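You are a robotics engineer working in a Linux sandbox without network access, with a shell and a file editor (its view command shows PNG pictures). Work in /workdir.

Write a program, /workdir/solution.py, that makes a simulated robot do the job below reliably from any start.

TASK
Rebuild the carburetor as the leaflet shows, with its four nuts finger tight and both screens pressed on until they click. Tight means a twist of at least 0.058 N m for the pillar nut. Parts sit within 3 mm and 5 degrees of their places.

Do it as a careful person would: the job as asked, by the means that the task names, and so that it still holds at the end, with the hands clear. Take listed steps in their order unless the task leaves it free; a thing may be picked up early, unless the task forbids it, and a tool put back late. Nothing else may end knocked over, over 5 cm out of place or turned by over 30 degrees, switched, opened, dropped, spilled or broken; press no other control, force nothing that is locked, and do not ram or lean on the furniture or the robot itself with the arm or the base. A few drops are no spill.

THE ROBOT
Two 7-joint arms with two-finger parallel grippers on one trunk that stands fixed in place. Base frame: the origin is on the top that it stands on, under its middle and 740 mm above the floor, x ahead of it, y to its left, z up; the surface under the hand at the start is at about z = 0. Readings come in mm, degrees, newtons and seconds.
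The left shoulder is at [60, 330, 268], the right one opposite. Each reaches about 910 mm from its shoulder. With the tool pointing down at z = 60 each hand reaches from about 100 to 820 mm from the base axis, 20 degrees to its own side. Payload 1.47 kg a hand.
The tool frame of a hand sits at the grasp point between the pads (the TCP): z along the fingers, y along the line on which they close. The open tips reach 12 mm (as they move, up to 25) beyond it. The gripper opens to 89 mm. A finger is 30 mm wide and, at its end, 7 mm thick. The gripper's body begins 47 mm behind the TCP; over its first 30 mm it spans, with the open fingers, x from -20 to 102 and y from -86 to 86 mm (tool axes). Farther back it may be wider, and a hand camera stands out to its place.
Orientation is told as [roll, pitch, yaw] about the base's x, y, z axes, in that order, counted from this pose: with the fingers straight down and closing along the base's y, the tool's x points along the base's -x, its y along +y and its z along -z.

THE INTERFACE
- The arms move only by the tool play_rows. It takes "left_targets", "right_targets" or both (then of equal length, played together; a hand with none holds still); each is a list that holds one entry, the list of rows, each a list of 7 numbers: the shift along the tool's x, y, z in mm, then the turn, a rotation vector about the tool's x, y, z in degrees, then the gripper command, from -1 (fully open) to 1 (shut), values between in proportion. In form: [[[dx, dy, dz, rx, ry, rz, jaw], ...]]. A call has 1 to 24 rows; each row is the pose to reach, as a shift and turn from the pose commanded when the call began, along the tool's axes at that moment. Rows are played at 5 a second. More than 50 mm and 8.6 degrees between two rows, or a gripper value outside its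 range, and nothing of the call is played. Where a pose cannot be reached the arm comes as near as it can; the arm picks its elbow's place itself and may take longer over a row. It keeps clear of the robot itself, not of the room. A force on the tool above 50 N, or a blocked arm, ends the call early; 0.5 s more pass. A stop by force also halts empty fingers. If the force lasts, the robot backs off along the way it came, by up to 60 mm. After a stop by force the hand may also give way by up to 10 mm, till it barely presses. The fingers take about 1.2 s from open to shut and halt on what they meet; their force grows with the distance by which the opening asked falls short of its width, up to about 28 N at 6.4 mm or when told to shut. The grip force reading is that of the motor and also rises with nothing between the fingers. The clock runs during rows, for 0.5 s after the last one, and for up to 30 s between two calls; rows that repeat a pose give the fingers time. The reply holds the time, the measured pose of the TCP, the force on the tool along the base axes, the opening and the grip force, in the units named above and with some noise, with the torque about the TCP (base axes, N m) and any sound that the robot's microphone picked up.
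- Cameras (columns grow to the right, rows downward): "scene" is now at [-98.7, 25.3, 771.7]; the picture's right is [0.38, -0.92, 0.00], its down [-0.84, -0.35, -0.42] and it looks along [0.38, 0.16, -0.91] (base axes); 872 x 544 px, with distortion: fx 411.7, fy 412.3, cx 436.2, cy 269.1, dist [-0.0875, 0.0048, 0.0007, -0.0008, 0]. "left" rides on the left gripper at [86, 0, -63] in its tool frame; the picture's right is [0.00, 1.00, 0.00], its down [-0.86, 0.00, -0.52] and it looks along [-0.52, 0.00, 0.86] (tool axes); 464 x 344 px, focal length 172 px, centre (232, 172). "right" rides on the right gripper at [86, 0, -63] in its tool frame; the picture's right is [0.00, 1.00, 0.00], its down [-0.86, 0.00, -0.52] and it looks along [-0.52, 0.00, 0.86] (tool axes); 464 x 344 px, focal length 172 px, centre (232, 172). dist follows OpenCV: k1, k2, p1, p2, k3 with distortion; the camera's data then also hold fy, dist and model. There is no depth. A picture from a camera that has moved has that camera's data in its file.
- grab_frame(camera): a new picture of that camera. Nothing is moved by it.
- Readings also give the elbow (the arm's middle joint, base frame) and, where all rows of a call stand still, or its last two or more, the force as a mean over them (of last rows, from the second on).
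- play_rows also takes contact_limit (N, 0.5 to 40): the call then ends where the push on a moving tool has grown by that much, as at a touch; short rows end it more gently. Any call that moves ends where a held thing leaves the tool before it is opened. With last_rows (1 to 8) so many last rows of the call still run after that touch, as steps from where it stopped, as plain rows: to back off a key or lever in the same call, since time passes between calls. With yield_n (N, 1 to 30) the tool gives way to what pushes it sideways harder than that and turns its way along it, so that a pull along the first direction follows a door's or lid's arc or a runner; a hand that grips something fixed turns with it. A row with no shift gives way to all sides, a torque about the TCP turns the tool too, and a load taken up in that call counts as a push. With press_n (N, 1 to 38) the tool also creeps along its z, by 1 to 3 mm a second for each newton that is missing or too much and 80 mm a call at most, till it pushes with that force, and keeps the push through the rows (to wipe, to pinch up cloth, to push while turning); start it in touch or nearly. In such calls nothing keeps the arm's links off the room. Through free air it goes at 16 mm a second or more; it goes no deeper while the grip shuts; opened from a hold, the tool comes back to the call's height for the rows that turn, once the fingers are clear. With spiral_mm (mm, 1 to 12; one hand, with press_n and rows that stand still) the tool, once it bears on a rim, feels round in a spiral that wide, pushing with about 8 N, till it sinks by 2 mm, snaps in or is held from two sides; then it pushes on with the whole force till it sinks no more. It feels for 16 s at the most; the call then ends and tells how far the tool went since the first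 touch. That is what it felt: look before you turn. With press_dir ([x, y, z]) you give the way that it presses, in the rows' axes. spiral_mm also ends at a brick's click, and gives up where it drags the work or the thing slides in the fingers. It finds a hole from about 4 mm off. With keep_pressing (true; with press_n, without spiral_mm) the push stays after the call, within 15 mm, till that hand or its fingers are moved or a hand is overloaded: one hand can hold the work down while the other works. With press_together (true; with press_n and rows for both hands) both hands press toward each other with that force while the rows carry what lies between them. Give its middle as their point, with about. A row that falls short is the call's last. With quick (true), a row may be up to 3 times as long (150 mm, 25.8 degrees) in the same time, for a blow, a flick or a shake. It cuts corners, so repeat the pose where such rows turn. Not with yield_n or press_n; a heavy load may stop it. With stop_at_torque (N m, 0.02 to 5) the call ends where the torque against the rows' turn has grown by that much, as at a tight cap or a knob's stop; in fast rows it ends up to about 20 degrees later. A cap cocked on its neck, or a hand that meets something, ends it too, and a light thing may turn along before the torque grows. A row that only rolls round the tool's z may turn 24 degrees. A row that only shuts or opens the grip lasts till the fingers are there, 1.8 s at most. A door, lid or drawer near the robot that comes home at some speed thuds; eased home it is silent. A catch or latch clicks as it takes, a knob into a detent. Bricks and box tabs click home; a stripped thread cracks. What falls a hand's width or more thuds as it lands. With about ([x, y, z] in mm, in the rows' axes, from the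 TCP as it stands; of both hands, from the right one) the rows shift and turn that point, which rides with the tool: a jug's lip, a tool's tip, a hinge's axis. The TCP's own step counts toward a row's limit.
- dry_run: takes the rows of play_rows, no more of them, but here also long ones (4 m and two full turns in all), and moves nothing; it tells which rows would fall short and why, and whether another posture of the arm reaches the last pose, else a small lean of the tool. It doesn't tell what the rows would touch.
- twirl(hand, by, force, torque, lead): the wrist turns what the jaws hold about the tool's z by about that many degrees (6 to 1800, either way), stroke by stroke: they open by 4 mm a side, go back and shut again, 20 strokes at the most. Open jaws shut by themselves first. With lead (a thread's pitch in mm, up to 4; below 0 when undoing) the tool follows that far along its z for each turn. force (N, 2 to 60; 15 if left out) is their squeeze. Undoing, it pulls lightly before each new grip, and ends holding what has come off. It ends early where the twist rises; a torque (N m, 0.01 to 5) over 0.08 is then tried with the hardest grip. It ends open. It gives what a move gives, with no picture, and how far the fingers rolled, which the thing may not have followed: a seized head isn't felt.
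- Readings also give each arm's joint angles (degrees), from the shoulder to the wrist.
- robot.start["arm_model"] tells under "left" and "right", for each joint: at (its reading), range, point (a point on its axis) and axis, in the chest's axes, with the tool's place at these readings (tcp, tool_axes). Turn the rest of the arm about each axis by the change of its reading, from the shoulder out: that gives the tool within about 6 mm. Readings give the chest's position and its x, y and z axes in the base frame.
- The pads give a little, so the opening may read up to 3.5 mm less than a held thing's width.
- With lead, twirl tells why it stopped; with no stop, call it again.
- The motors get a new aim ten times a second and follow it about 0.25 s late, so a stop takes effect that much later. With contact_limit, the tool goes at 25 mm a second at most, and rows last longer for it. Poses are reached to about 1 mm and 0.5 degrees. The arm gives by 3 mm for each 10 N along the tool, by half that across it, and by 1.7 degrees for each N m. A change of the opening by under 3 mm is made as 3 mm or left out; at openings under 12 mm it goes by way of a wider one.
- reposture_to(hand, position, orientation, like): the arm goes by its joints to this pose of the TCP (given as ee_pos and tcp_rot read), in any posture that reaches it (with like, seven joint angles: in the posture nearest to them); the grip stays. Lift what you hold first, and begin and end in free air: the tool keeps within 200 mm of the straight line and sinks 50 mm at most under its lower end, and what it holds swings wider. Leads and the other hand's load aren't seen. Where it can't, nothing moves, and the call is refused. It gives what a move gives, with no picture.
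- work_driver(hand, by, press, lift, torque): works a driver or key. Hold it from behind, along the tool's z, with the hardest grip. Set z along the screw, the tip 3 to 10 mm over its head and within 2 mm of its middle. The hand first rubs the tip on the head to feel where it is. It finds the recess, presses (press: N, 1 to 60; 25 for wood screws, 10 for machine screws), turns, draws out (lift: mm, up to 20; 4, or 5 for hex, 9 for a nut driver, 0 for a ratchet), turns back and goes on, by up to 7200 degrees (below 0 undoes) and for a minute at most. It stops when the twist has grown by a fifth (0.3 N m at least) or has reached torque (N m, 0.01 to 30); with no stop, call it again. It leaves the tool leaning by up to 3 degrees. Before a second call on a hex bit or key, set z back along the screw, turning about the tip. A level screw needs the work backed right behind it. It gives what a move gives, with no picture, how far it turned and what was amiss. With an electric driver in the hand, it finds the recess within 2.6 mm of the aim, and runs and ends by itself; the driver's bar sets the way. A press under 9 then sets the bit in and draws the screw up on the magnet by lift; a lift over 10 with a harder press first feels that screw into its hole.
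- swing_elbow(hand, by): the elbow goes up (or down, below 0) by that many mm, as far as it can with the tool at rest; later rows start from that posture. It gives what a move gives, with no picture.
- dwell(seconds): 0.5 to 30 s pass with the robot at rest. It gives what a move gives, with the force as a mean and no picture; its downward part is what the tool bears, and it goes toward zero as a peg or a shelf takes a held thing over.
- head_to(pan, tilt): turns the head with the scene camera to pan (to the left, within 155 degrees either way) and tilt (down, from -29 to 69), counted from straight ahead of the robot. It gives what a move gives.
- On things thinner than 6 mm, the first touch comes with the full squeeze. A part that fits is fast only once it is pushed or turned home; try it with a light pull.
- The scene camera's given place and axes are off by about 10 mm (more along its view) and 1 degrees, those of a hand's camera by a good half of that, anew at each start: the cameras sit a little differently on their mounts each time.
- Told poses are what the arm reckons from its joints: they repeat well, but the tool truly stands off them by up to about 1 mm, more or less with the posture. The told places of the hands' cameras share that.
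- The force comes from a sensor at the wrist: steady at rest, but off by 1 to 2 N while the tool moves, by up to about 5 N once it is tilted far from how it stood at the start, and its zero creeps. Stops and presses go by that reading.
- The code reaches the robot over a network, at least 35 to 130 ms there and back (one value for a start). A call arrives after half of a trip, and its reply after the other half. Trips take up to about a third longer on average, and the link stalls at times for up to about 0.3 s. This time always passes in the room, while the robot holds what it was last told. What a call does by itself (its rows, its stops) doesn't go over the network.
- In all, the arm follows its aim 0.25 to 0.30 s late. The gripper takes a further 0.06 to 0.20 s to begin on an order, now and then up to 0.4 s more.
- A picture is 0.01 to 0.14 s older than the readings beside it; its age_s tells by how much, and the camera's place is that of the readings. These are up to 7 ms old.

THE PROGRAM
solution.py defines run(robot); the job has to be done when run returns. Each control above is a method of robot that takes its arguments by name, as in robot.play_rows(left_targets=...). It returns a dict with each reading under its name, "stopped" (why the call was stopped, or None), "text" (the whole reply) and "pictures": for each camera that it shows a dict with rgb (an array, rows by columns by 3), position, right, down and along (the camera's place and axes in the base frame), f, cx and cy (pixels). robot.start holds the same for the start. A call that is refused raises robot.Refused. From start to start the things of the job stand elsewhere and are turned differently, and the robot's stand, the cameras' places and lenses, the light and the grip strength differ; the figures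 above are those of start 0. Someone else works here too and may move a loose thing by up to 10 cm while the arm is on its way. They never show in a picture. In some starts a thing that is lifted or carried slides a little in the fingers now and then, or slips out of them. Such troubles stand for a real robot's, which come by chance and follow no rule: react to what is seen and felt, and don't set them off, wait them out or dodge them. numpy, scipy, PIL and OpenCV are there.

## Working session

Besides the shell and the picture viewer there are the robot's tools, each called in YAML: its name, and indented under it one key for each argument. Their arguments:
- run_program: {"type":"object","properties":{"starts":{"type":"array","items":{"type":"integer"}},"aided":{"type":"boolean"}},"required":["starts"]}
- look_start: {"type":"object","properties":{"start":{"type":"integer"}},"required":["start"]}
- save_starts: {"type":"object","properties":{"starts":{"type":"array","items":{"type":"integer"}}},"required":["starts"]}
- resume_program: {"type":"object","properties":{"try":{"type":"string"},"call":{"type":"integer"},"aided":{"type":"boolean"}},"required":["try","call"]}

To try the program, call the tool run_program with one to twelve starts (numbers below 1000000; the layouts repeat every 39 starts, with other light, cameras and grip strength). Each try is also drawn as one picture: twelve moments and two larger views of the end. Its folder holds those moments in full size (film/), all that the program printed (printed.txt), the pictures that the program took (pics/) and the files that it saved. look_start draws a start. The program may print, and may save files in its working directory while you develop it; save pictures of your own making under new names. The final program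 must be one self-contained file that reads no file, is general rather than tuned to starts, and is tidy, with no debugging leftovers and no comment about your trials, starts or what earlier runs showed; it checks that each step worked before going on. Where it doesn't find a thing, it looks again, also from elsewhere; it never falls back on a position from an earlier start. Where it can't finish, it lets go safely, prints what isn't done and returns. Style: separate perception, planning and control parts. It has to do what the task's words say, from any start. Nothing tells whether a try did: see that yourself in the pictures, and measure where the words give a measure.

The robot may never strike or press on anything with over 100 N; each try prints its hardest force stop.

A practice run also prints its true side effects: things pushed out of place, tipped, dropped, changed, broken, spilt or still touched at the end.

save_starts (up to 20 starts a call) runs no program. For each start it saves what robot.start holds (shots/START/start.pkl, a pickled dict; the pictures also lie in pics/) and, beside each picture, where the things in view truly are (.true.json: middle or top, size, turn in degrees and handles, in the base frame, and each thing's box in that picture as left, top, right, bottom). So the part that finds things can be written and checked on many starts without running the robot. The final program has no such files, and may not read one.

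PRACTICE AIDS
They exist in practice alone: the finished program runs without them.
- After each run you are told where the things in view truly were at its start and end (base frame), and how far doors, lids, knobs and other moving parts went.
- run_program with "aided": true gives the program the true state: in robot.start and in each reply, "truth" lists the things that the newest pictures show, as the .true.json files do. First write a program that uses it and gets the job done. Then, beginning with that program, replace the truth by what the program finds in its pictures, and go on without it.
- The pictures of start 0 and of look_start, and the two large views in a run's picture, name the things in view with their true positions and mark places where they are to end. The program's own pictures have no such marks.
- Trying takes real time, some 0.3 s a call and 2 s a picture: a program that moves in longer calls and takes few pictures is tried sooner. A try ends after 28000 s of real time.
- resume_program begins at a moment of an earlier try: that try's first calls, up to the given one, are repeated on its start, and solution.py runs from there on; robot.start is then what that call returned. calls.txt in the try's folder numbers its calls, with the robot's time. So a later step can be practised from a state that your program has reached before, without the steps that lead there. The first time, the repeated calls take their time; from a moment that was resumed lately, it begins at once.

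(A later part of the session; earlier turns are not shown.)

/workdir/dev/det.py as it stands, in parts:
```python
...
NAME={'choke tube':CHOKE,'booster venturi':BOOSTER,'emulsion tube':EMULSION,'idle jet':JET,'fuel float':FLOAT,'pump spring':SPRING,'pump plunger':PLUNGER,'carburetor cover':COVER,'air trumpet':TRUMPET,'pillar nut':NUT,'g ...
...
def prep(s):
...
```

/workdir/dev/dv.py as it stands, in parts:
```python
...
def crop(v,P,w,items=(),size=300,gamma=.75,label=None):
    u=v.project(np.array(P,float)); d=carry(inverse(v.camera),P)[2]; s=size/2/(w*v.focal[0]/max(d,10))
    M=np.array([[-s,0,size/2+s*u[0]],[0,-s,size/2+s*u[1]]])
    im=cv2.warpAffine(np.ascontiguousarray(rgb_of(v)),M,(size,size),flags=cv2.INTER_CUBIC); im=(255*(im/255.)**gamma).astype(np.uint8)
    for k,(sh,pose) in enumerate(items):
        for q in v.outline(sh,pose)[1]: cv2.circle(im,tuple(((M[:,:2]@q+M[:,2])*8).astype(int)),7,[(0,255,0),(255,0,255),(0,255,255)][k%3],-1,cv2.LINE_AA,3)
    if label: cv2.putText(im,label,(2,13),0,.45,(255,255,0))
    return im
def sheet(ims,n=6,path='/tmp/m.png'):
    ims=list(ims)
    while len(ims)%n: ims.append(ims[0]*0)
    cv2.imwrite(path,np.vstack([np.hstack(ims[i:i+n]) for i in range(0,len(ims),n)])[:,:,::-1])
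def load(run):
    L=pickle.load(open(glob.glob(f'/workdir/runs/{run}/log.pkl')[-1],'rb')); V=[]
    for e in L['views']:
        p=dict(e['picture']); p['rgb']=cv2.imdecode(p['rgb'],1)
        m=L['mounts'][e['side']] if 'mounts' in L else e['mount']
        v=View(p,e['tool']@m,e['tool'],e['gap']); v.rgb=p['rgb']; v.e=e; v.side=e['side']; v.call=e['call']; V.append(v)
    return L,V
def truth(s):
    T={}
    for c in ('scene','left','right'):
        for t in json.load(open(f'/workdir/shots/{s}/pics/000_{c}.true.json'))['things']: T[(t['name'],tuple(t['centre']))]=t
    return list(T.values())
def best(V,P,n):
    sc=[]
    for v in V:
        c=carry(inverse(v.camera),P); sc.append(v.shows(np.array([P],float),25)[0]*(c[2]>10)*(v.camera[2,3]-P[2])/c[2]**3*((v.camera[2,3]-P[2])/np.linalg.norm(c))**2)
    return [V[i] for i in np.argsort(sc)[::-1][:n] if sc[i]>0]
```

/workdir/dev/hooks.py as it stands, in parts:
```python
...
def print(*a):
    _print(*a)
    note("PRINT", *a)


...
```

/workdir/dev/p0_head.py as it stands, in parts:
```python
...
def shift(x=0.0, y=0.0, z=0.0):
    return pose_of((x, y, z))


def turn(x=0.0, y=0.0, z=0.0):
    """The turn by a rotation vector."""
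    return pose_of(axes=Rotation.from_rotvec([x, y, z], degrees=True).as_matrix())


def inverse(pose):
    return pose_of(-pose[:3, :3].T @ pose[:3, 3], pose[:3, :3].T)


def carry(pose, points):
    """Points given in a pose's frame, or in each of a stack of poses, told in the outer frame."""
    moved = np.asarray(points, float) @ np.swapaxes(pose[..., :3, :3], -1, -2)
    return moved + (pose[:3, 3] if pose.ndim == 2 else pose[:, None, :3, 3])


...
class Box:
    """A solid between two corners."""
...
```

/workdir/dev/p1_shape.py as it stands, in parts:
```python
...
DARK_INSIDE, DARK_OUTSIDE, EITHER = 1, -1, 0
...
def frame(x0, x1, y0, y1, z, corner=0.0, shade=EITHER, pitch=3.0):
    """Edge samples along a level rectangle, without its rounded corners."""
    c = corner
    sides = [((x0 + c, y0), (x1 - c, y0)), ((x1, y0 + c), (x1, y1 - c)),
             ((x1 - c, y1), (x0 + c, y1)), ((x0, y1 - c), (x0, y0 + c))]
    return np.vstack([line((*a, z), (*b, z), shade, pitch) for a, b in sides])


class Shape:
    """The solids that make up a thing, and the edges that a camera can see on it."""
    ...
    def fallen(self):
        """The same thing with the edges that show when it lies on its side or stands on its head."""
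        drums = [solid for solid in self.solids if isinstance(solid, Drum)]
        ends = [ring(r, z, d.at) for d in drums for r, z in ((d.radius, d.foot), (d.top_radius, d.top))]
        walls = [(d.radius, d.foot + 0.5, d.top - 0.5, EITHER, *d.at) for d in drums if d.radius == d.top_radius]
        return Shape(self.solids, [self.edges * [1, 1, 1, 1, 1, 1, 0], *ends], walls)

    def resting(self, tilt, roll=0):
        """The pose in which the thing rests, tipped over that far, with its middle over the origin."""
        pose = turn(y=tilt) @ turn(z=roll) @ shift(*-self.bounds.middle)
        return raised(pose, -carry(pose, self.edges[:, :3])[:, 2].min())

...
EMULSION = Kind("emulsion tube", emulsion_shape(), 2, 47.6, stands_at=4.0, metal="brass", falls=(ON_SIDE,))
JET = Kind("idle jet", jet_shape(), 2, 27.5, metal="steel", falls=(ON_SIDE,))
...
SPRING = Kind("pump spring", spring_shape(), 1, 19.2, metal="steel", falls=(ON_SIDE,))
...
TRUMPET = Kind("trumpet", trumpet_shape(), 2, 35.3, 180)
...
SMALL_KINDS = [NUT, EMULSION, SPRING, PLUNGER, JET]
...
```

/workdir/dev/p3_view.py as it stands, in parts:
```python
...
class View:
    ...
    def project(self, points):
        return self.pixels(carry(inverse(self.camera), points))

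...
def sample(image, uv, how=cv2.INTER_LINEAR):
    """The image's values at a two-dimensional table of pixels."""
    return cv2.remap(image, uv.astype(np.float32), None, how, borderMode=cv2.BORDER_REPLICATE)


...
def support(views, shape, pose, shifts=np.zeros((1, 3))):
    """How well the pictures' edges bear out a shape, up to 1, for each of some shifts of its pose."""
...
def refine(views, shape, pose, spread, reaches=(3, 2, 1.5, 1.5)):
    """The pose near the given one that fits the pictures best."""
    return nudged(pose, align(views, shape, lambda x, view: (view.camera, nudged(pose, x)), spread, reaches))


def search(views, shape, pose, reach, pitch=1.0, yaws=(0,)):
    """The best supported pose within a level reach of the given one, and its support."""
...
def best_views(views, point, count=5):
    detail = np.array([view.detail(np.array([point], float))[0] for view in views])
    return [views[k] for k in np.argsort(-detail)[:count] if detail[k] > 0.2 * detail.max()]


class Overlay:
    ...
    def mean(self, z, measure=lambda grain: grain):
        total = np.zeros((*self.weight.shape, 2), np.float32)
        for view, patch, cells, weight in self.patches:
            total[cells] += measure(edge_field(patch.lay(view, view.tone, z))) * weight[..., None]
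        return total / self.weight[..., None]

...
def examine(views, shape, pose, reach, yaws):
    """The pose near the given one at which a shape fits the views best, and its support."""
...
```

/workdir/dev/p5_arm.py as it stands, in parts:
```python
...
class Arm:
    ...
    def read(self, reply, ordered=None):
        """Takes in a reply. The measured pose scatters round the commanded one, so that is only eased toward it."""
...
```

```bash
cd /workdir; cat runs/018_start4/notes.txt | cut -c1-400 | tail -30; tail -45 runs/018_start4/solution.py | head -5; grep -n "def press_on" -A32 runs/018_start4/solution.py | tail -40; grep -n twirl runs/011_start4/calls.txt | cut -c1-300; cat runs/011_start4/printed.txt | cut -c1-300 | tail -20
```

```text
[402 672s]  touched 58.77
[403 674s]  press 8 58.27 [-2.7  0.7  7.5] ['t: 674.0'] ['stopped', 'text', 't', 'pictures']
[404 676s]  press 14 57.84 [-5.1  3.4 15.5] ['t: 676.2'] ['stopped', 'text', 't', 'pictures']
[405 678s]  press 20 57.13 [-5.3  7.  20.2] ['t: 678.5', 'heard: snap'] ['stopped', 'text', 't', 'heard', 'pictures']
[406 681s]  press 26 57.02 [-6.5  8.6 25.8] ['t: 680.6'] ['stopped', 'text', 't', 'pictures']
[408 683s] short [-0.4   0.13 -5.27] [ 0.05 -0.02  0.  ] [ 43.3 -19.7   3.1 141.5   1.3  58.2 -59.8]
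[408 683s] CRASH Traceback (most recent call last):
  File "solution.py", line 1873, in run
    _run(_Spy(robot))
    ~~~~^^^^^^^^^^^^^
  File "solution.py", line 1761, in run
    f.try_to_fit(STEPS[-1][0])
    ~~~~~~~~~~~~^^^^^^^^^^^^^^
  File "solution.py", line 1532, in try_to_fit
    self.mount(arm, seat, transfer)
    ~~~~~~~~~~^^^^^^^^^^^^^^^^^^^^^
  File "solution.py", line 1661, in mount
    self.press_on(arm, seat, aim)
    ~~~~~~~~~~~~~^^^^^^^^^^^^^^^^
  File "solution.py", line 1756, in press_on
    arm.rise(5)
    ~~~~~~~~^^^
  File "solution.py", line 1336, in rise
    self.move(raised(self.commanded, by), pace=pace)
    ~~~~~~~~~^^^^^^^^^^^^^^^^^^^^^^^^^^^^^^^^^^^^^^^
  File "solution.py", line 1333, in move
    raise Setback(f"the {self.side} arm fell short of its aim")
<run_path>.Setback: the left arm fell short of its aim

[408 683s] real 194.03 cpu 3.25 wall 04:26:10
            LOG["reply"] = r
            if "passed its limit" in (r.get("stopped") or ""):
                note("FORCE STOP", name, r["stopped"][:110])
            return r
        return call
1729-
1730-def run(robot):
1731-    f = resumed(robot, "015_start4", 360)
1732-    crew, room = f.crew, f.room
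1733-    arm = crew.arms[0]
1734-    part = [t for t in room.things if t.kind is SCREEN and t.pose[1, 3] < 0][0]
--
1747:    def press_on(self, arm, seat, aim):
1748-        arm.let_go()
1749-        arm.rise(32)
1750-        arm.set_gap(20)
1751-        arm.feel(raised(arm.commanded, -35), limit=3)
1752-        note(" touched", arm.pose[2, 3] + 0 - tip_reach(arm.gap) - DECK)
1753-        for force in (8, 14, 20, 26):
1754-            reply = arm.play([arm.commanded] * 8, press_n=force)
1755-            note(" press", force, arm.pose[2, 3] + 0 - tip_reach(arm.gap) - DECK, arm.force, [l for l in reply["text"].split("\n") if not l.startswith(("left", "right", "chest", "head"))], [k for k in reply if not k.startswith(("left", "right", "chest", "head"))])
1756-        arm.rise(5)
1757-        arm.feel(raised(arm.commanded, -35), limit=3)
1758-        note(" touched", arm.pose[2, 3] + 0 - tip_reach(arm.gap) - DECK)
1759-    Fitter.press_on = press_on
1760-    HOLDS[SCREEN] = Hold(56, (1, 11), 2.5, squeeze=4)
1761-    f.try_to_fit(STEPS[-1][0])
1762-
1763-
1764-# ---- development hooks (not part of the final program) ----
1765-import copyreg as _copyreg, pickle as _pickle, time as _time, traceback as _traceback
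1766-np.set_printoptions(precision=2, suppress=True, linewidth=170)
1767-LOG = {"views": [], "calls": 0, "t": 0.0}
1768-
1769-
1770-_print = print
1771-
1772-
1773-def print(*a):
1774-    _print(*a)
1775-    note("PRINT", *a)
1776-
1777-
1778-def _save_state(keep):
1779-
349:349 621.9 s twirl
351:351 671.0 s twirl
353:353 719.1 s twirl
355:355 731.1 s twirl
[351 671s]  twirl [-1.95 -0.49 10.33] 18.8 [-0.2 -0.1 -0.4] -93.5 fingers rolled: 720.0 | strokes: 5
[353 719s]  twirl [-1.72 -0.16  7.33] 18.8 [-0.1 -0.3  0.1] -93.4 fingers rolled: 720.0 | strokes: 5
[355 731s]  twirl [-1.86 -0.42  7.23] 18.8 [-0.1  0.4  0. ] -101.6 fingers rolled: 1.0 | strokes: 2 | stopped: the twist at the wrist rose to the torque asked for
[359 734s] PLAN pillar nut [184.15 363.33] left 3.83 [  27.  -21.  -31.  168.  160.  -32. -147.] [  27.   32.   36.   86.  161.  -68. -114.]
[360 737s] SETBACK the left arm fell short of its aim [218.2 301.1 250.3] left hand out of reach, approached as far as the arm can: row 8 (row 8: the arm would meet the robot's body; short by 20.0 mm and 2.0 degrees) | left joints allow a turn about the tool's z of: [30.0, 0.0]
[361 739s] PLAN pillar nut [184.15 363.33] left 3.74 [  27.  -21.  -31.  168.  160.  -32. -147.] [ -17.   16.   80.  119.  161.  -59. -108.]
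[362 742s] SETBACK the left arm fell short of its aim [183.8 363.8 247.5] left hand out of reach, approached as far as the arm can: row 4 (row 4: the arm would meet the robot's body; short by 34.0 mm and 0.0 degrees) | left joints allow a turn about the tool's z of: [10.0, 0.0]
[363 743s] PLAN pillar nut [184.15 363.33] left 3.83 [  27.  -21.  -31.  168.  160.  -32. -147.] [  28.   23.   42.  101.  163.  -63. -105.]
[364 746s] SETBACK the left arm fell short of its aim [183.4 363.2 222.4] left hand out of reach, approached as far as the arm can: row 4 (row 4: the arm would meet the robot's body; short by 20.0 mm and 0.0 degrees) | left joints allow a turn about the tool's z of: [0.0, -40.0]
[365 747s] PLAN screen [491.57 129.67] left 1.77 [ 13.  46.  20.  87. 162. -50.  39.] [ -5.  18.  63. 113. 161. -59.  36.]
[370 758s]  seen [-0.27  0.97 -0.19] 0.83 [-0.2   0.82 -0.3 ] 0.79 0.0 [  1.  48.  40.  89. 145. -56.  52.]
[374 764s]  gripped 39.6 [0.  0.1 0.2] [ 0.17  0.21 -0.3 ]
[374 764s] SETBACK the screen isn't between the fingers [491.2 130.7  25.7] left joints allow a turn about the tool's z of: [250.0, -140.0]
[375 765s] PLAN screen [ 375.98 -140.19] left 1.81 [ 55.  34.   2. 105.  -1.  41.  87.] [ 45.  -5.  10. 131.   1.  54.  84.]
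[376 771s] REFUSED reposture_to it found no way there; nothing moved
[378 778s] REFUSED reposture_to it found no way there; nothing moved
[380 787s] REFUSED reposture_to it found no way there; nothing moved
[382 797s] REFUSED reposture_to it found no way there; nothing moved
[382 797s] SETBACK the left wrist can't be turned over [378.8 213.6 320.3] left joints allow a turn about the tool's z of: [80.0, -300.0]
[383 799s] real 844.79 cpu 11.68 wall 02:32:58
```

```bash
cd /workdir; grep -n -i "twirl\|twist" runs/011_start4/notes.txt | cut -c1-900; cat /tmp/x.py | head -80
```

```text
def run(robot):
    import pickle
    crew = Crew(robot); crew.survey()
    f, room = Fitter(crew), crew.room
    rng = np.random.default_rng(int(abs(room.things[0].pose[0, 3]) * 10))
    kinds = [EMULSION, JET, NUT, PLUNGER, SPRING, FLOAT, CHOKE, BOOSTER, NUT, JET, TRUMPET, SCREEN]
    dropped, truths = [], []
    for kind in kinds:
        hold = HOLDS[kind]
        try:
            parts = [t for t in room.things if t.kind is kind]
            ts = []
            for part in parts:
                goals = [(raised(spot, 30) @ turn(z=yaw), c) for spot, c in free_spots(room, part, part.pose[:2, 3], 3) for yaw in range(0, 360, 45)]
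                ts += plan_transfers(room, f.arm_costs(), part, hold, grips_from_above(hold), goals, 6)
            t = f.first_workable([t for t in ts if t.cost < 12])
            if not t: continue
            arm = f.pick(t)
            end = raised(t.goal @ t.grip, 35 + 50 * (kind in LARGE_KINDS))
            back = unit(np.r_[room.body.pose[:2, 3] - end[:2, 3], 0])
            crew.travel(arm, shift(*(-back * 30)) @ end, t.goal_posture, within=10)
            arm.load = None
            poses = [shift(*(back * 20 * k)) @ arm.commanded for k in range(1, 5)]
            arm.jaw = 1 - 2 * (hold.width + 14) / FULL_GAP
            arm.play(poses)
            dropped.append((kind, end[:2, 3]))
            room.things.append(Thing(Shape([Drum(30, 0, 12)]), shift(*end[:2, 3]), JET_BLOCK)); room.things[-1].fake = True
            note("dropped", kind.name, end[:3, 3])
        except Setback as s:
            note("SETBACK", s); f.recover(s)
    room.things = [t for t in room.things if not hasattr(t, "fake")]
    pickle.dump([(t.kind.name, t.pose) for t in room.things], open("known.pkl", "wb"))
    LOG["views"].clear()
    look = Arm.look
    def look2(self, screens=()):
        v = look(self, screens); LOG["views"][-1]["truth"] = LOG["reply"].get("truth"); LOG["views"][-1]["role"] = role; return v
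    Arm.look = look2
    role = "far"
    tours = crew.plan_views(room.bench_cells(room.body.pose[:2, 3] + (30, 15), np.array([300, 410])), 1.3)
    for arm in crew.hands: crew.look_from(arm, tours[arm.chain])
    role = "near"
    seen = {}
    for e in LOG["views"]:
        T = e["truth"]; T = T["things"] if isinstance(T, dict) else T
        for t in T or []:
            if abs(t.get("tilt", 0)) > 20 and t["centre"][2] < 60 and t["centre"][1] > room.body.pose[1, 3] - 400: seen[t["name"], tuple(t["centre"])] = t
    note("lying", [(k, t["tilt"]) for k, t in seen.items()])
    lens = View(robot.start["pictures"]["left"], np.eye(4))
    for t in seen.values():
        tours = plan_survey(room, [a.chain for a in sorted(crew.hands, key=lambda a: a is not crew.working)], lens, np.array([t["centre"]], float), 3.3, 92)
        for arm in sorted(crew.hands, key=lambda a: a is not crew.working): crew.look_from(arm, tours[arm.chain])grep: runs/011_start4/notes.txt: No such file or directory
```

```bash
cd /workdir/dev; cat > /tmp/a.py <<'E'
exec(open('det.py').read())
ims=[]
for s in (4,12,7,15):
    L,V=load(f'019_start{s}')
    T={}
    for v in V:
        tt=v.e['truth']; tt=tt['things'] if isinstance(tt,dict) else tt
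        for t in tt or []: T[t['name'],tuple(t['centre'])]=t
    near=[v for v in V if v.e['role']=='near']; far=[v for v in V if v.e['role']=='far']
    print(s,len(far),len(near),L['body'][:2,3])
    for k,t in T.items():
        if abs(t.get('tilt',0))>20 and t['centre'][2]<60 and t['centre'][1]>L['body'][1,3]-400:
            print('  ',{a:b for a,b in t.items() if a not in('box','handles')})
            P=np.array(t['centre'],float)
            for W in (best(far,P,1),best(near,P,1)):
                ims.append(crop(W[0],P,45,size=200,label=f"{s} {t['name'][:12]}") if W else np.zeros((200,200,3),np.uint8))
sheet(ims,8)
E
python3 - < /tmp/a.py
```

```text
4 21 10 [305.5   25.04]
   {'name': 'emulsion tube', 'centre': [382.0, -225.0, 5.0], 'size': [10.0, 10.0, 48.0], 'yaw': -117.0, 'tilt': 89, 'foot_top_z': [-2.0, 13.0]}
   {'name': 'idle jet', 'centre': [311.0, -246.0, 4.0], 'size': [8.0, 8.0, 28.0], 'yaw': 29.0, 'tilt': 89, 'foot_top_z': [-1.0, 9.0]}
   {'name': 'idle jet', 'centre': [452.0, -287.0, 4.0], 'size': [8.0, 8.0, 28.0], 'yaw': -174.0, 'tilt': 89, 'foot_top_z': [-2.0, 10.0]}
   {'name': 'pump spring', 'centre': [243.0, -169.0, 8.0], 'size': [15.0, 15.0, 20.0], 'yaw': -150.0, 'tilt': 90, 'foot_top_z': [-2.0, 18.0]}
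   {'name': 'air trumpet', 'centre': [389.0, 432.0, 25.0], 'size': [49.0, 101.0, 36.0], 'yaw': 163.0, 'tilt': 91, 'foot_top_z': [-5.0, 56.0]}
12 23 4 [304.9  225.07]
   {'name': 'idle jet', 'centre': [379.0, 31.0, 4.0], 'size': [8.0, 8.0, 28.0], 'yaw': -64.0, 'tilt': 89, 'foot_top_z': [-2.0, 10.0]}
   {'name': 'fuel float', 'centre': [343.0, -74.0, 14.0], 'size': [66.0, 28.0, 34.0], 'yaw': 53.0, 'tilt': 90, 'foot_top_z': [0.0, 28.0]}
   {'name': 'pump spring', 'centre': [51.0, -35.0, 8.0], 'size': [15.0, 15.0, 20.0], 'yaw': 88.0, 'tilt': 90, 'foot_top_z': [0.0, 16.0]}
   {'name': 'idle jet', 'centre': [417.0, 388.0, 4.0], 'size': [8.0, 8.0, 28.0], 'yaw': 69.0, 'tilt': 89, 'foot_top_z': [-1.0, 10.0]}
7 20 10 [254.66 -24.78]
   {'name': 'booster venturi', 'centre': [466.0, 342.0, 19.0], 'size': [37.0, 46.0, 24.0], 'yaw': -49.0, 'tilt': 90, 'foot_top_z': [0.0, 38.0]}
   {'name': 'idle jet', 'centre': [430.0, 147.0, 4.0], 'size': [8.0, 8.0, 28.0], 'yaw': 130.0, 'tilt': 89, 'foot_top_z': [-2.0, 10.0]}
   {'name': 'idle jet', 'centre': [355.0, -351.0, 4.0], 'size': [8.0, 8.0, 28.0], 'yaw': -177.0, 'tilt': 89, 'foot_top_z': [-2.0, 10.0]}
   {'name': 'pump spring', 'centre': [362.0, -378.0, 8.0], 'size': [15.0, 15.0, 20.0], 'yaw': -86.0, 'tilt': 90, 'foot_top_z': [-2.0, 18.0]}
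   {'name': 'pump plunger', 'centre': [387.0, -326.0, 7.0], 'size': [16.0, 16.0, 36.0], 'yaw': 10.0, 'tilt': 96, 'foot_top_z': [-5.0, 20.0]}
15 22 10 [304.38 425.33]
   {'name': 'emulsion tube', 'centre': [451.0, 275.0, 5.0], 'size': [10.0, 10.0, 48.0], 'yaw': 50.0, 'tilt': 89, 'foot_top_z': [-2.0, 12.0]}
   {'name': 'idle jet', 'centre': [464.0, 98.0, 4.0], 'size': [8.0, 8.0, 28.0], 'yaw': 22.0, 'tilt': 89, 'foot_top_z': [-2.0, 10.0]}
   {'name': 'fuel float', 'centre': [365.0, 848.0, 14.0], 'size': [66.0, 28.0, 34.0], 'yaw': 117.0, 'tilt': 90, 'foot_top_z': [0.0, 28.0]}
   {'name': 'pump spring', 'centre': [365.0, 103.0, 8.0], 'size': [15.0, 15.0, 20.0], 'yaw': -134.0, 'tilt': 90, 'foot_top_z': [0.0, 16.0]}
   {'name': 'pump plunger', 'centre': [258.0, 741.0, 7.0], 'size': [16.0, 16.0, 36.0], 'yaw': -171.0, 'tilt': 96, 'foot_top_z': [-3.0, 18.0]}
```

View /tmp/m.png

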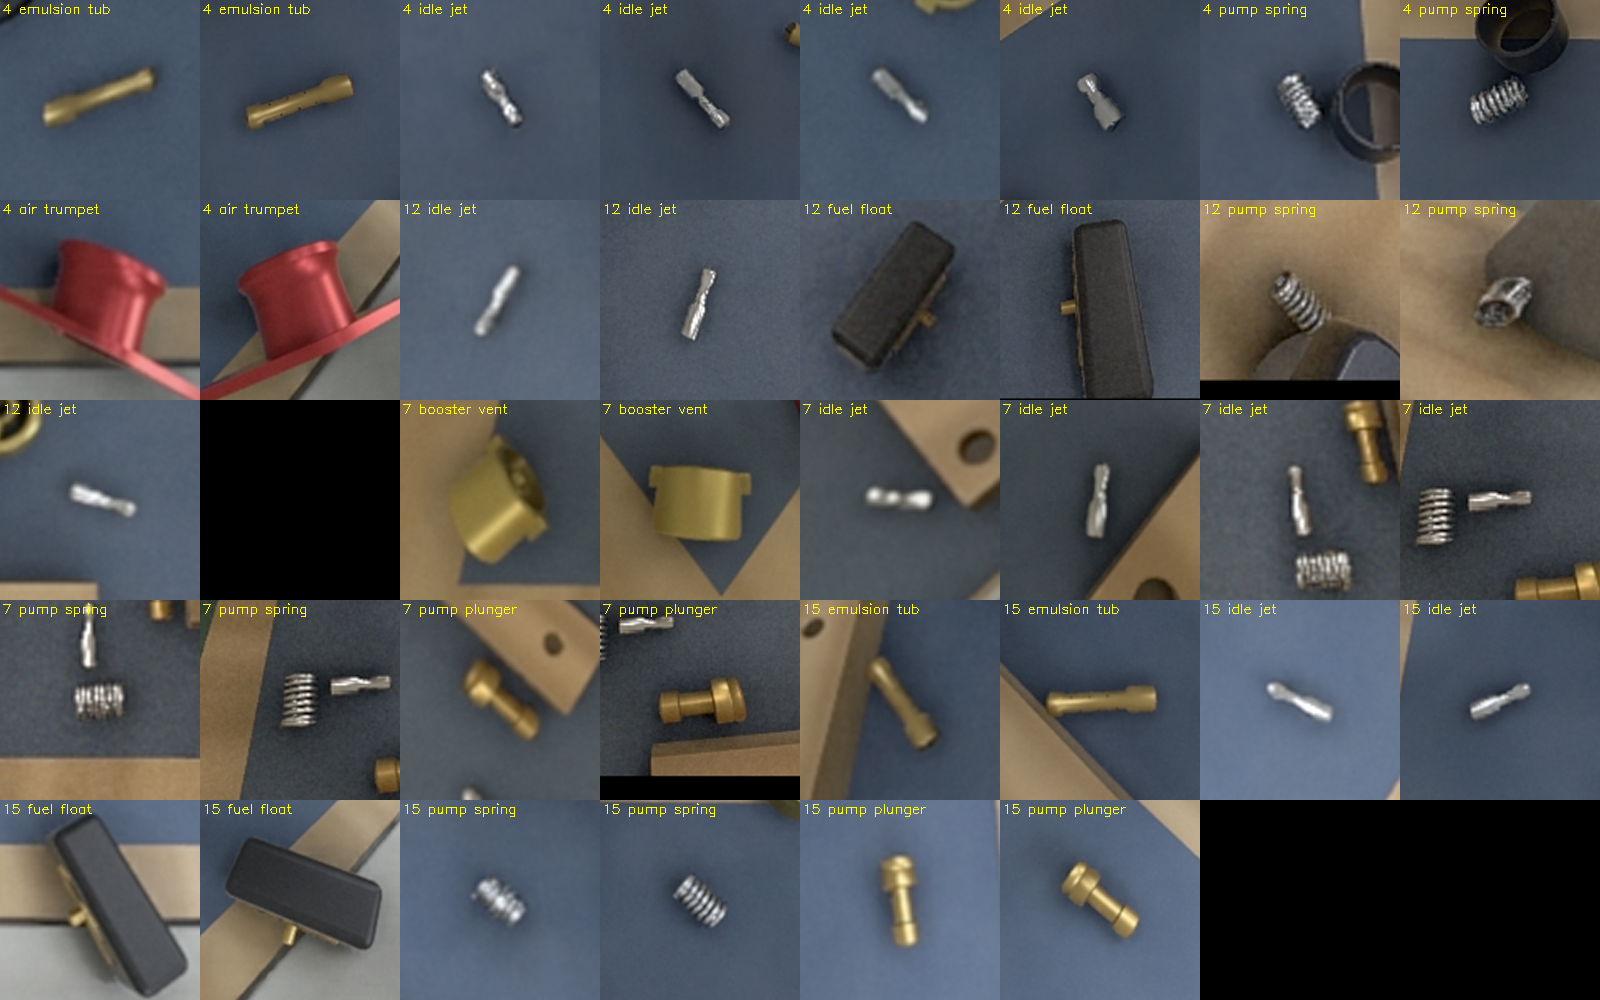

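```bash
cd /workdir/dev; cat > /tmp/a.py <<'E'
exec(open('det.py').read())
NAME['air trumpet']=TRUMPET
ims=[]
def lying(s):
    L,V=load(f'019_start{s}')
    T={}
    for v in V:
        tt=v.e['truth']; tt=tt['things'] if isinstance(tt,dict) else tt
        for t in tt or []: T[t['name'],tuple(t['centre'])]=t
    return L,V,[t for t in T.values() if abs(t.get('tilt',0))>20 and t['centre'][2]<60 and t['centre'][1]>L['body'][1,3]-400]
for s in (4,12,7,15):
    L,V,TT=lying(s)
    near=[v for v in V if v.e['role']=='near']
    for t in TT:
        k=NAME[t['name']]; P=np.array(t['centre'],float)
        W=best(near,P,3)
        if not W or k in (JET,) and s!=4 or k is SPRING and s!=15: continue
        sh=k.shape.fallen(); res=[]
        for fall in k.falls or [(90,90)]:
            rest=sh.resting(*fall)
            for y0 in range(0,360,90):
                p,sc=search(W,sh,shift(*P[:2])@turn(z=y0)@rest,5,1.0,range(-45,45,6))
                p,sc=examine(W,sh,p,2,range(-4,5,2)); res.append((sc,fall,y0,p))
        res.sort(key=lambda r:-r[0])
        print(s,t['name'],[(round(r[0],2),r[1],r[2]) for r in res[:4]])
        for v in W[:2]: ims.append(crop(v,P,max(25,k.shape.bounds.half.max()*1.4),[(sh,res[0][3])],size=300))
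sheet(ims,6)
E
python3 - < /tmp/a.py
```

```text
4 emulsion tube [(np.float64(0.44), (90, 0), 180), (np.float64(0.38), (90, 0), 0), (np.float64(0.23), (90, 0), 90), (np.float64(0.17), (90, 0), 270)]
4 idle jet [(np.float64(0.21), (90, 0), 180), (np.float64(0.2), (90, 0), 90), (np.float64(0.13), (90, 0), 270), (np.float64(0.12), (90, 0), 0)]
4 idle jet [(np.float64(0.18), (90, 0), 270), (np.float64(0.17), (90, 0), 90), (np.float64(0.09), (90, 0), 180), (np.float64(0.08), (90, 0), 0)]
4 air trumpet [(np.float64(0.42), (90, 90), 270), (np.float64(0.13), (90, 90), 90), (np.float64(0.12), (90, 90), 180), (np.float64(0.07), (90, 90), 0)]
12 fuel float [(np.float64(0.56), (180, 0), 270), (np.float64(0.56), (180, 0), 90), (np.float64(0.53), (90, 90), 180), (np.float64(0.5), (90, 90), 0)]
7 booster venturi [(np.float64(0.57), (90, 40), 180), (np.float64(0.56), (90, -40), 180), (np.float64(0.55), (90, -40), 270), (np.float64(0.55), (90, 40), 270)]
7 pump plunger [(np.float64(0.55), (96, 0), 270), (np.float64(0.31), (96, 0), 180), (np.float64(0.19), (96, 0), 90), (np.float64(0.13), (96, 0), 0)]
15 emulsion tube [(np.float64(0.41), (90, 0), 180), (np.float64(0.41), (90, 0), 90), (np.float64(0.31), (90, 0), 0), (np.float64(0.26), (90, 0), 270)]
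15 fuel float [(np.float64(0.63), (90, 90), 0), (np.float64(0.61), (90, 90), 180), (np.float64(0.54), (180, 0), 90), (np.float64(0.54), (180, 0), 270)]
15 pump spring [(np.float64(0.36), (90, 0), 0), (np.float64(0.35), (90, 0), 270), (np.float64(0.27), (90, 0), 180), (np.float64(0.26), (90, 0), 90)]
15 pump plunger [(np.float64(0.43), (96, 0), 90), (np.float64(0.14), (96, 0), 270), (np.float64(0.12), (96, 0), 180), (np.float64(0.11), (96, 0), 0)]
```

View /tmp/m.png

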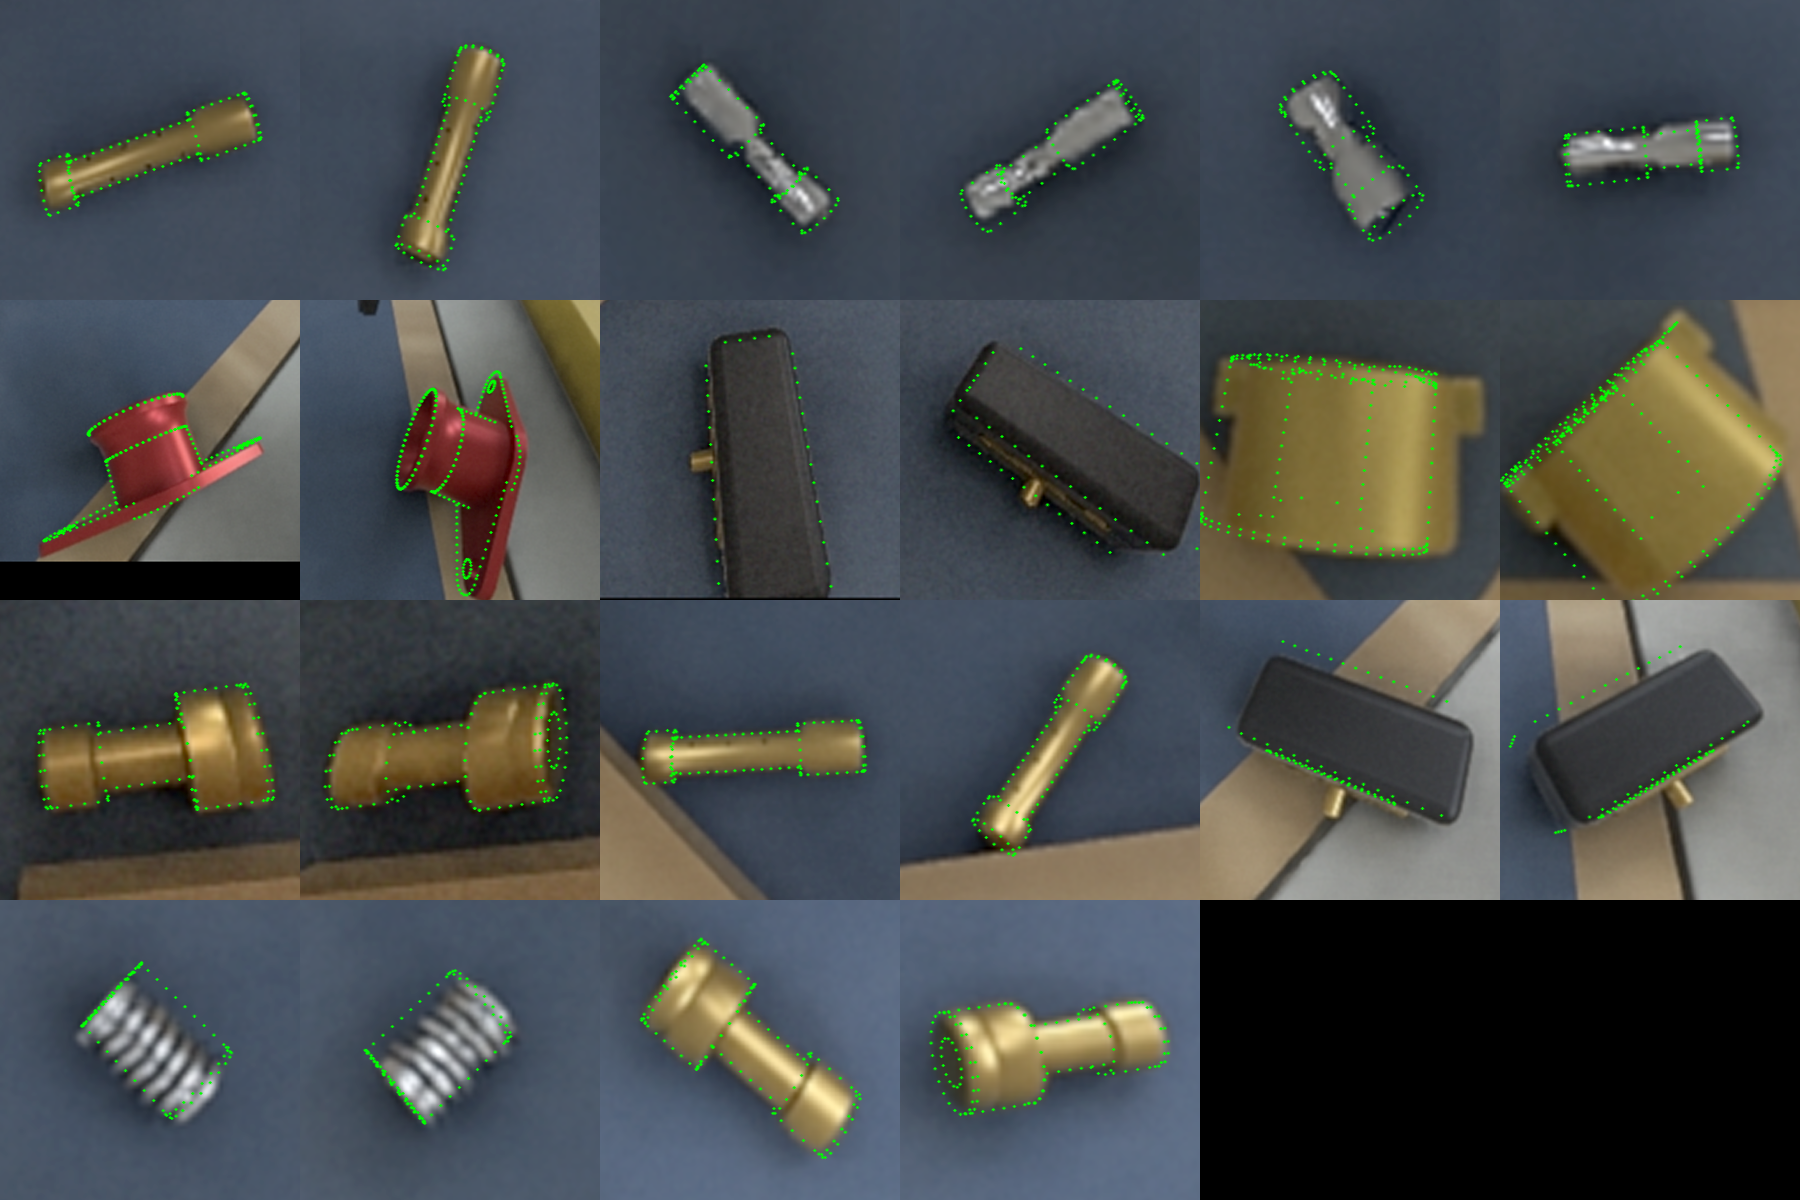

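```bash
cd /workdir/dev; cat > lie.py <<'E'
exec(open('det.py').read())
NAME['air trumpet']=TRUMPET
def lying(s):
    L,V=load(f'019_start{s}')
    T={}
    for v in V:
        tt=v.e['truth']; tt=tt['things'] if isinstance(tt,dict) else tt
        for t in tt or []: T[t['name'],tuple(t['centre'])]=t
    return L,V,[t for t in T.values() if abs(t.get('tilt',0))>20 and t['centre'][2]<60 and t['centre'][1]>L['body'][1,3]-400]
E
cat > /tmp/a.py <<'E'
exec(open('lie.py').read())
ims=[]
for s,name,n in ((4,'idle jet',0),(4,'idle jet',1),(7,'idle jet',0),(7,'idle jet',1),(15,'idle jet',0),(15,'pump spring',0),(15,'fuel float',0),(12,'fuel float',0),(7,'booster venturi',0),(4,'air trumpet',0),(15,'emulsion tube',0),(15,'pump plunger',0)):
    L,V,TT=lying(s); t=[t for t in TT if t['name']==name][n]; k=NAME[name]; P=np.array(t['centre'],float)
    W=best([v for v in V if v.e['role']=='near'],P,3)
    W.sort(key=lambda v:np.linalg.norm(v.camera[:2,3]-P[:2])); v=W[0]
    sh=k.shape.fallen(); rest=sh.resting(*(k.falls or [(90,90)])[0])
    p,sc=search(W,sh,shift(*P[:2])@rest,2,1.0,range(0,360,3))
    yaw=np.degrees(np.arctan2(p[1,2],p[0,2])); R=20 if k in SMALL_KINDS and k is not EMULSION else 40
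    g=np.linspace(-R,R,400); X,Y=np.meshgrid(g,-g); Q=carry(shift(*P)@turn(z=yaw),np.stack([X,Y,0*X],-1).reshape(-1,3))
    im=sample(np.ascontiguousarray(v.rgb),v.project(Q).reshape(400,400,2),cv2.INTER_CUBIC); im=(255*(im/255.)**.75).astype(np.uint8)
    for a in range(-R,R,5 if R==20 else 10):
        for b in range(-R,R,5 if R==20 else 10): cv2.circle(im,(int(200+a*200/R),int(200+b*200/R)),1+(a==0 or b==0),(0,255,0),-1)
    c=carry(inverse(shift(*P)@turn(z=yaw)),v.camera[:3,3]); cv2.putText(im,f"{name} cam {c.round()} yaw {yaw:.0f}/{t['yaw']}",(2,13),0,.45,(255,255,0)); ims.append(im)
sheet(ims,4)
E
python3 - < /tmp/a.py
```

```text
(no output)
```

View /tmp/m.png

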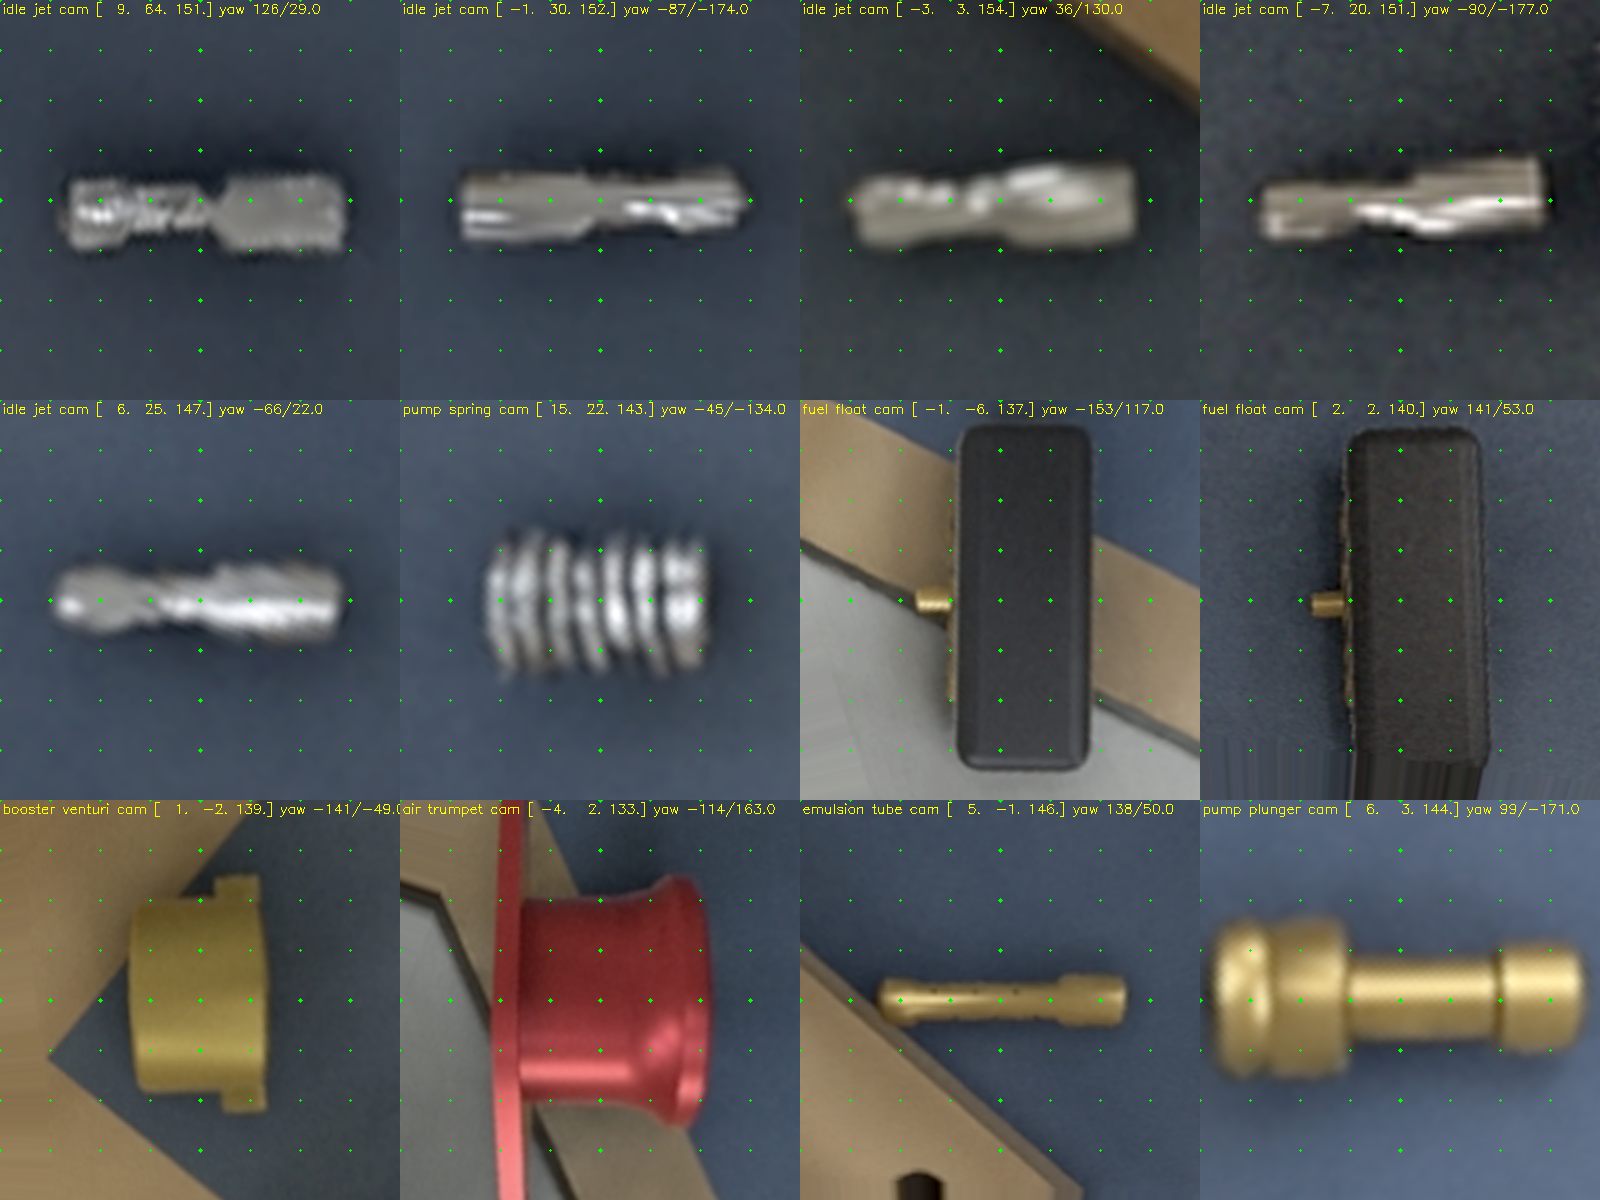

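```bash
cd /workdir/dev; cat > /tmp/a.py <<'E'
exec(open('det.py').read())
# refit the upright float on survey views
import itertools
res=[]
data=[]
for s in (0,2,4,7,12,15):
    L,V,b=prep(s); t=[t for t in truth(s) if t['name']=='fuel float']
    if not t: continue
    _,F=pickle.load(open(f'/tmp/stock{s}.pkl','rb')); p=[p for n,p,_ in F if n=='float'][0].copy(); p[2,3]=0
    data.append((best_views(V,carry(p,(0,0,25)),8),p,t[0]['centre']))
def ev(edges):
    sh=Shape([Box((-32,-13,1),(32,13,20))],edges); return np.mean([support(W,sh,refine(W,sh,p,(1,1,0,0,0,2),(2,1.5)))[0] for W,p,c in data])
for z in (24,25,26,27,28,29,30,31): print('strip',z,[round(ev([frame(-a,a,-c,c,z,.7,DARK_OUTSIDE,2)]),2) for a,c in ((19.8,4.1),(20.3,4.1),(20.3,4.5))])
for z in (21,22,23,24,25,26,27,28): print('top',z,[round(ev([frame(-a,a,-c,c,z,4,DARK_INSIDE,4)]),2) for a,c in ((32,13),(32.5,13.5),(33,14))])
for z in (0,1,2,3): print('bot',z,[round(ev([frame(-a,a,-c,c,z,4,DARK_INSIDE,4)]),2) for a,c in ((32,13),(32.5,13.5),(33,14))])
E
python3 - < /tmp/a.py
```

```text
strip 24 [np.float64(0.73), np.float64(0.73), np.float64(0.73)]
strip 25 [np.float64(0.8), np.float64(0.8), np.float64(0.81)]
strip 26 [np.float64(0.85), np.float64(0.85), np.float64(0.85)]
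strip 27 [np.float64(0.87), np.float64(0.86), np.float64(0.87)]
strip 28 [np.float64(0.84), np.float64(0.84), np.float64(0.84)]
strip 29 [np.float64(0.76), np.float64(0.76), np.float64(0.78)]
strip 30 [np.float64(0.68), np.float64(0.68), np.float64(0.7)]
strip 31 [np.float64(0.63), np.float64(0.63), np.float64(0.63)]
top 21 [np.float64(0.79), np.float64(0.79), np.float64(0.77)]
top 22 [np.float64(0.83), np.float64(0.83), np.float64(0.79)]
top 23 [np.float64(0.83), np.float64(0.82), np.float64(0.78)]
top 24 [np.float64(0.81), np.float64(0.79), np.float64(0.73)]
top 25 [np.float64(0.76), np.float64(0.71), np.float64(0.65)]
top 26 [np.float64(0.7), np.float64(0.65), np.float64(0.58)]
top 27 [np.float64(0.65), np.float64(0.61), np.float64(0.55)]
top 28 [np.float64(0.6), np.float64(0.58), np.float64(0.54)]
bot 0 [np.float64(0.83), np.float64(0.76), np.float64(0.71)]
bot 1 [np.float64(0.87), np.float64(0.81), np.float64(0.75)]
bot 2 [np.float64(0.88), np.float64(0.86), np.float64(0.8)]
bot 3 [np.float64(0.88), np.float64(0.87), np.float64(0.83)]
```

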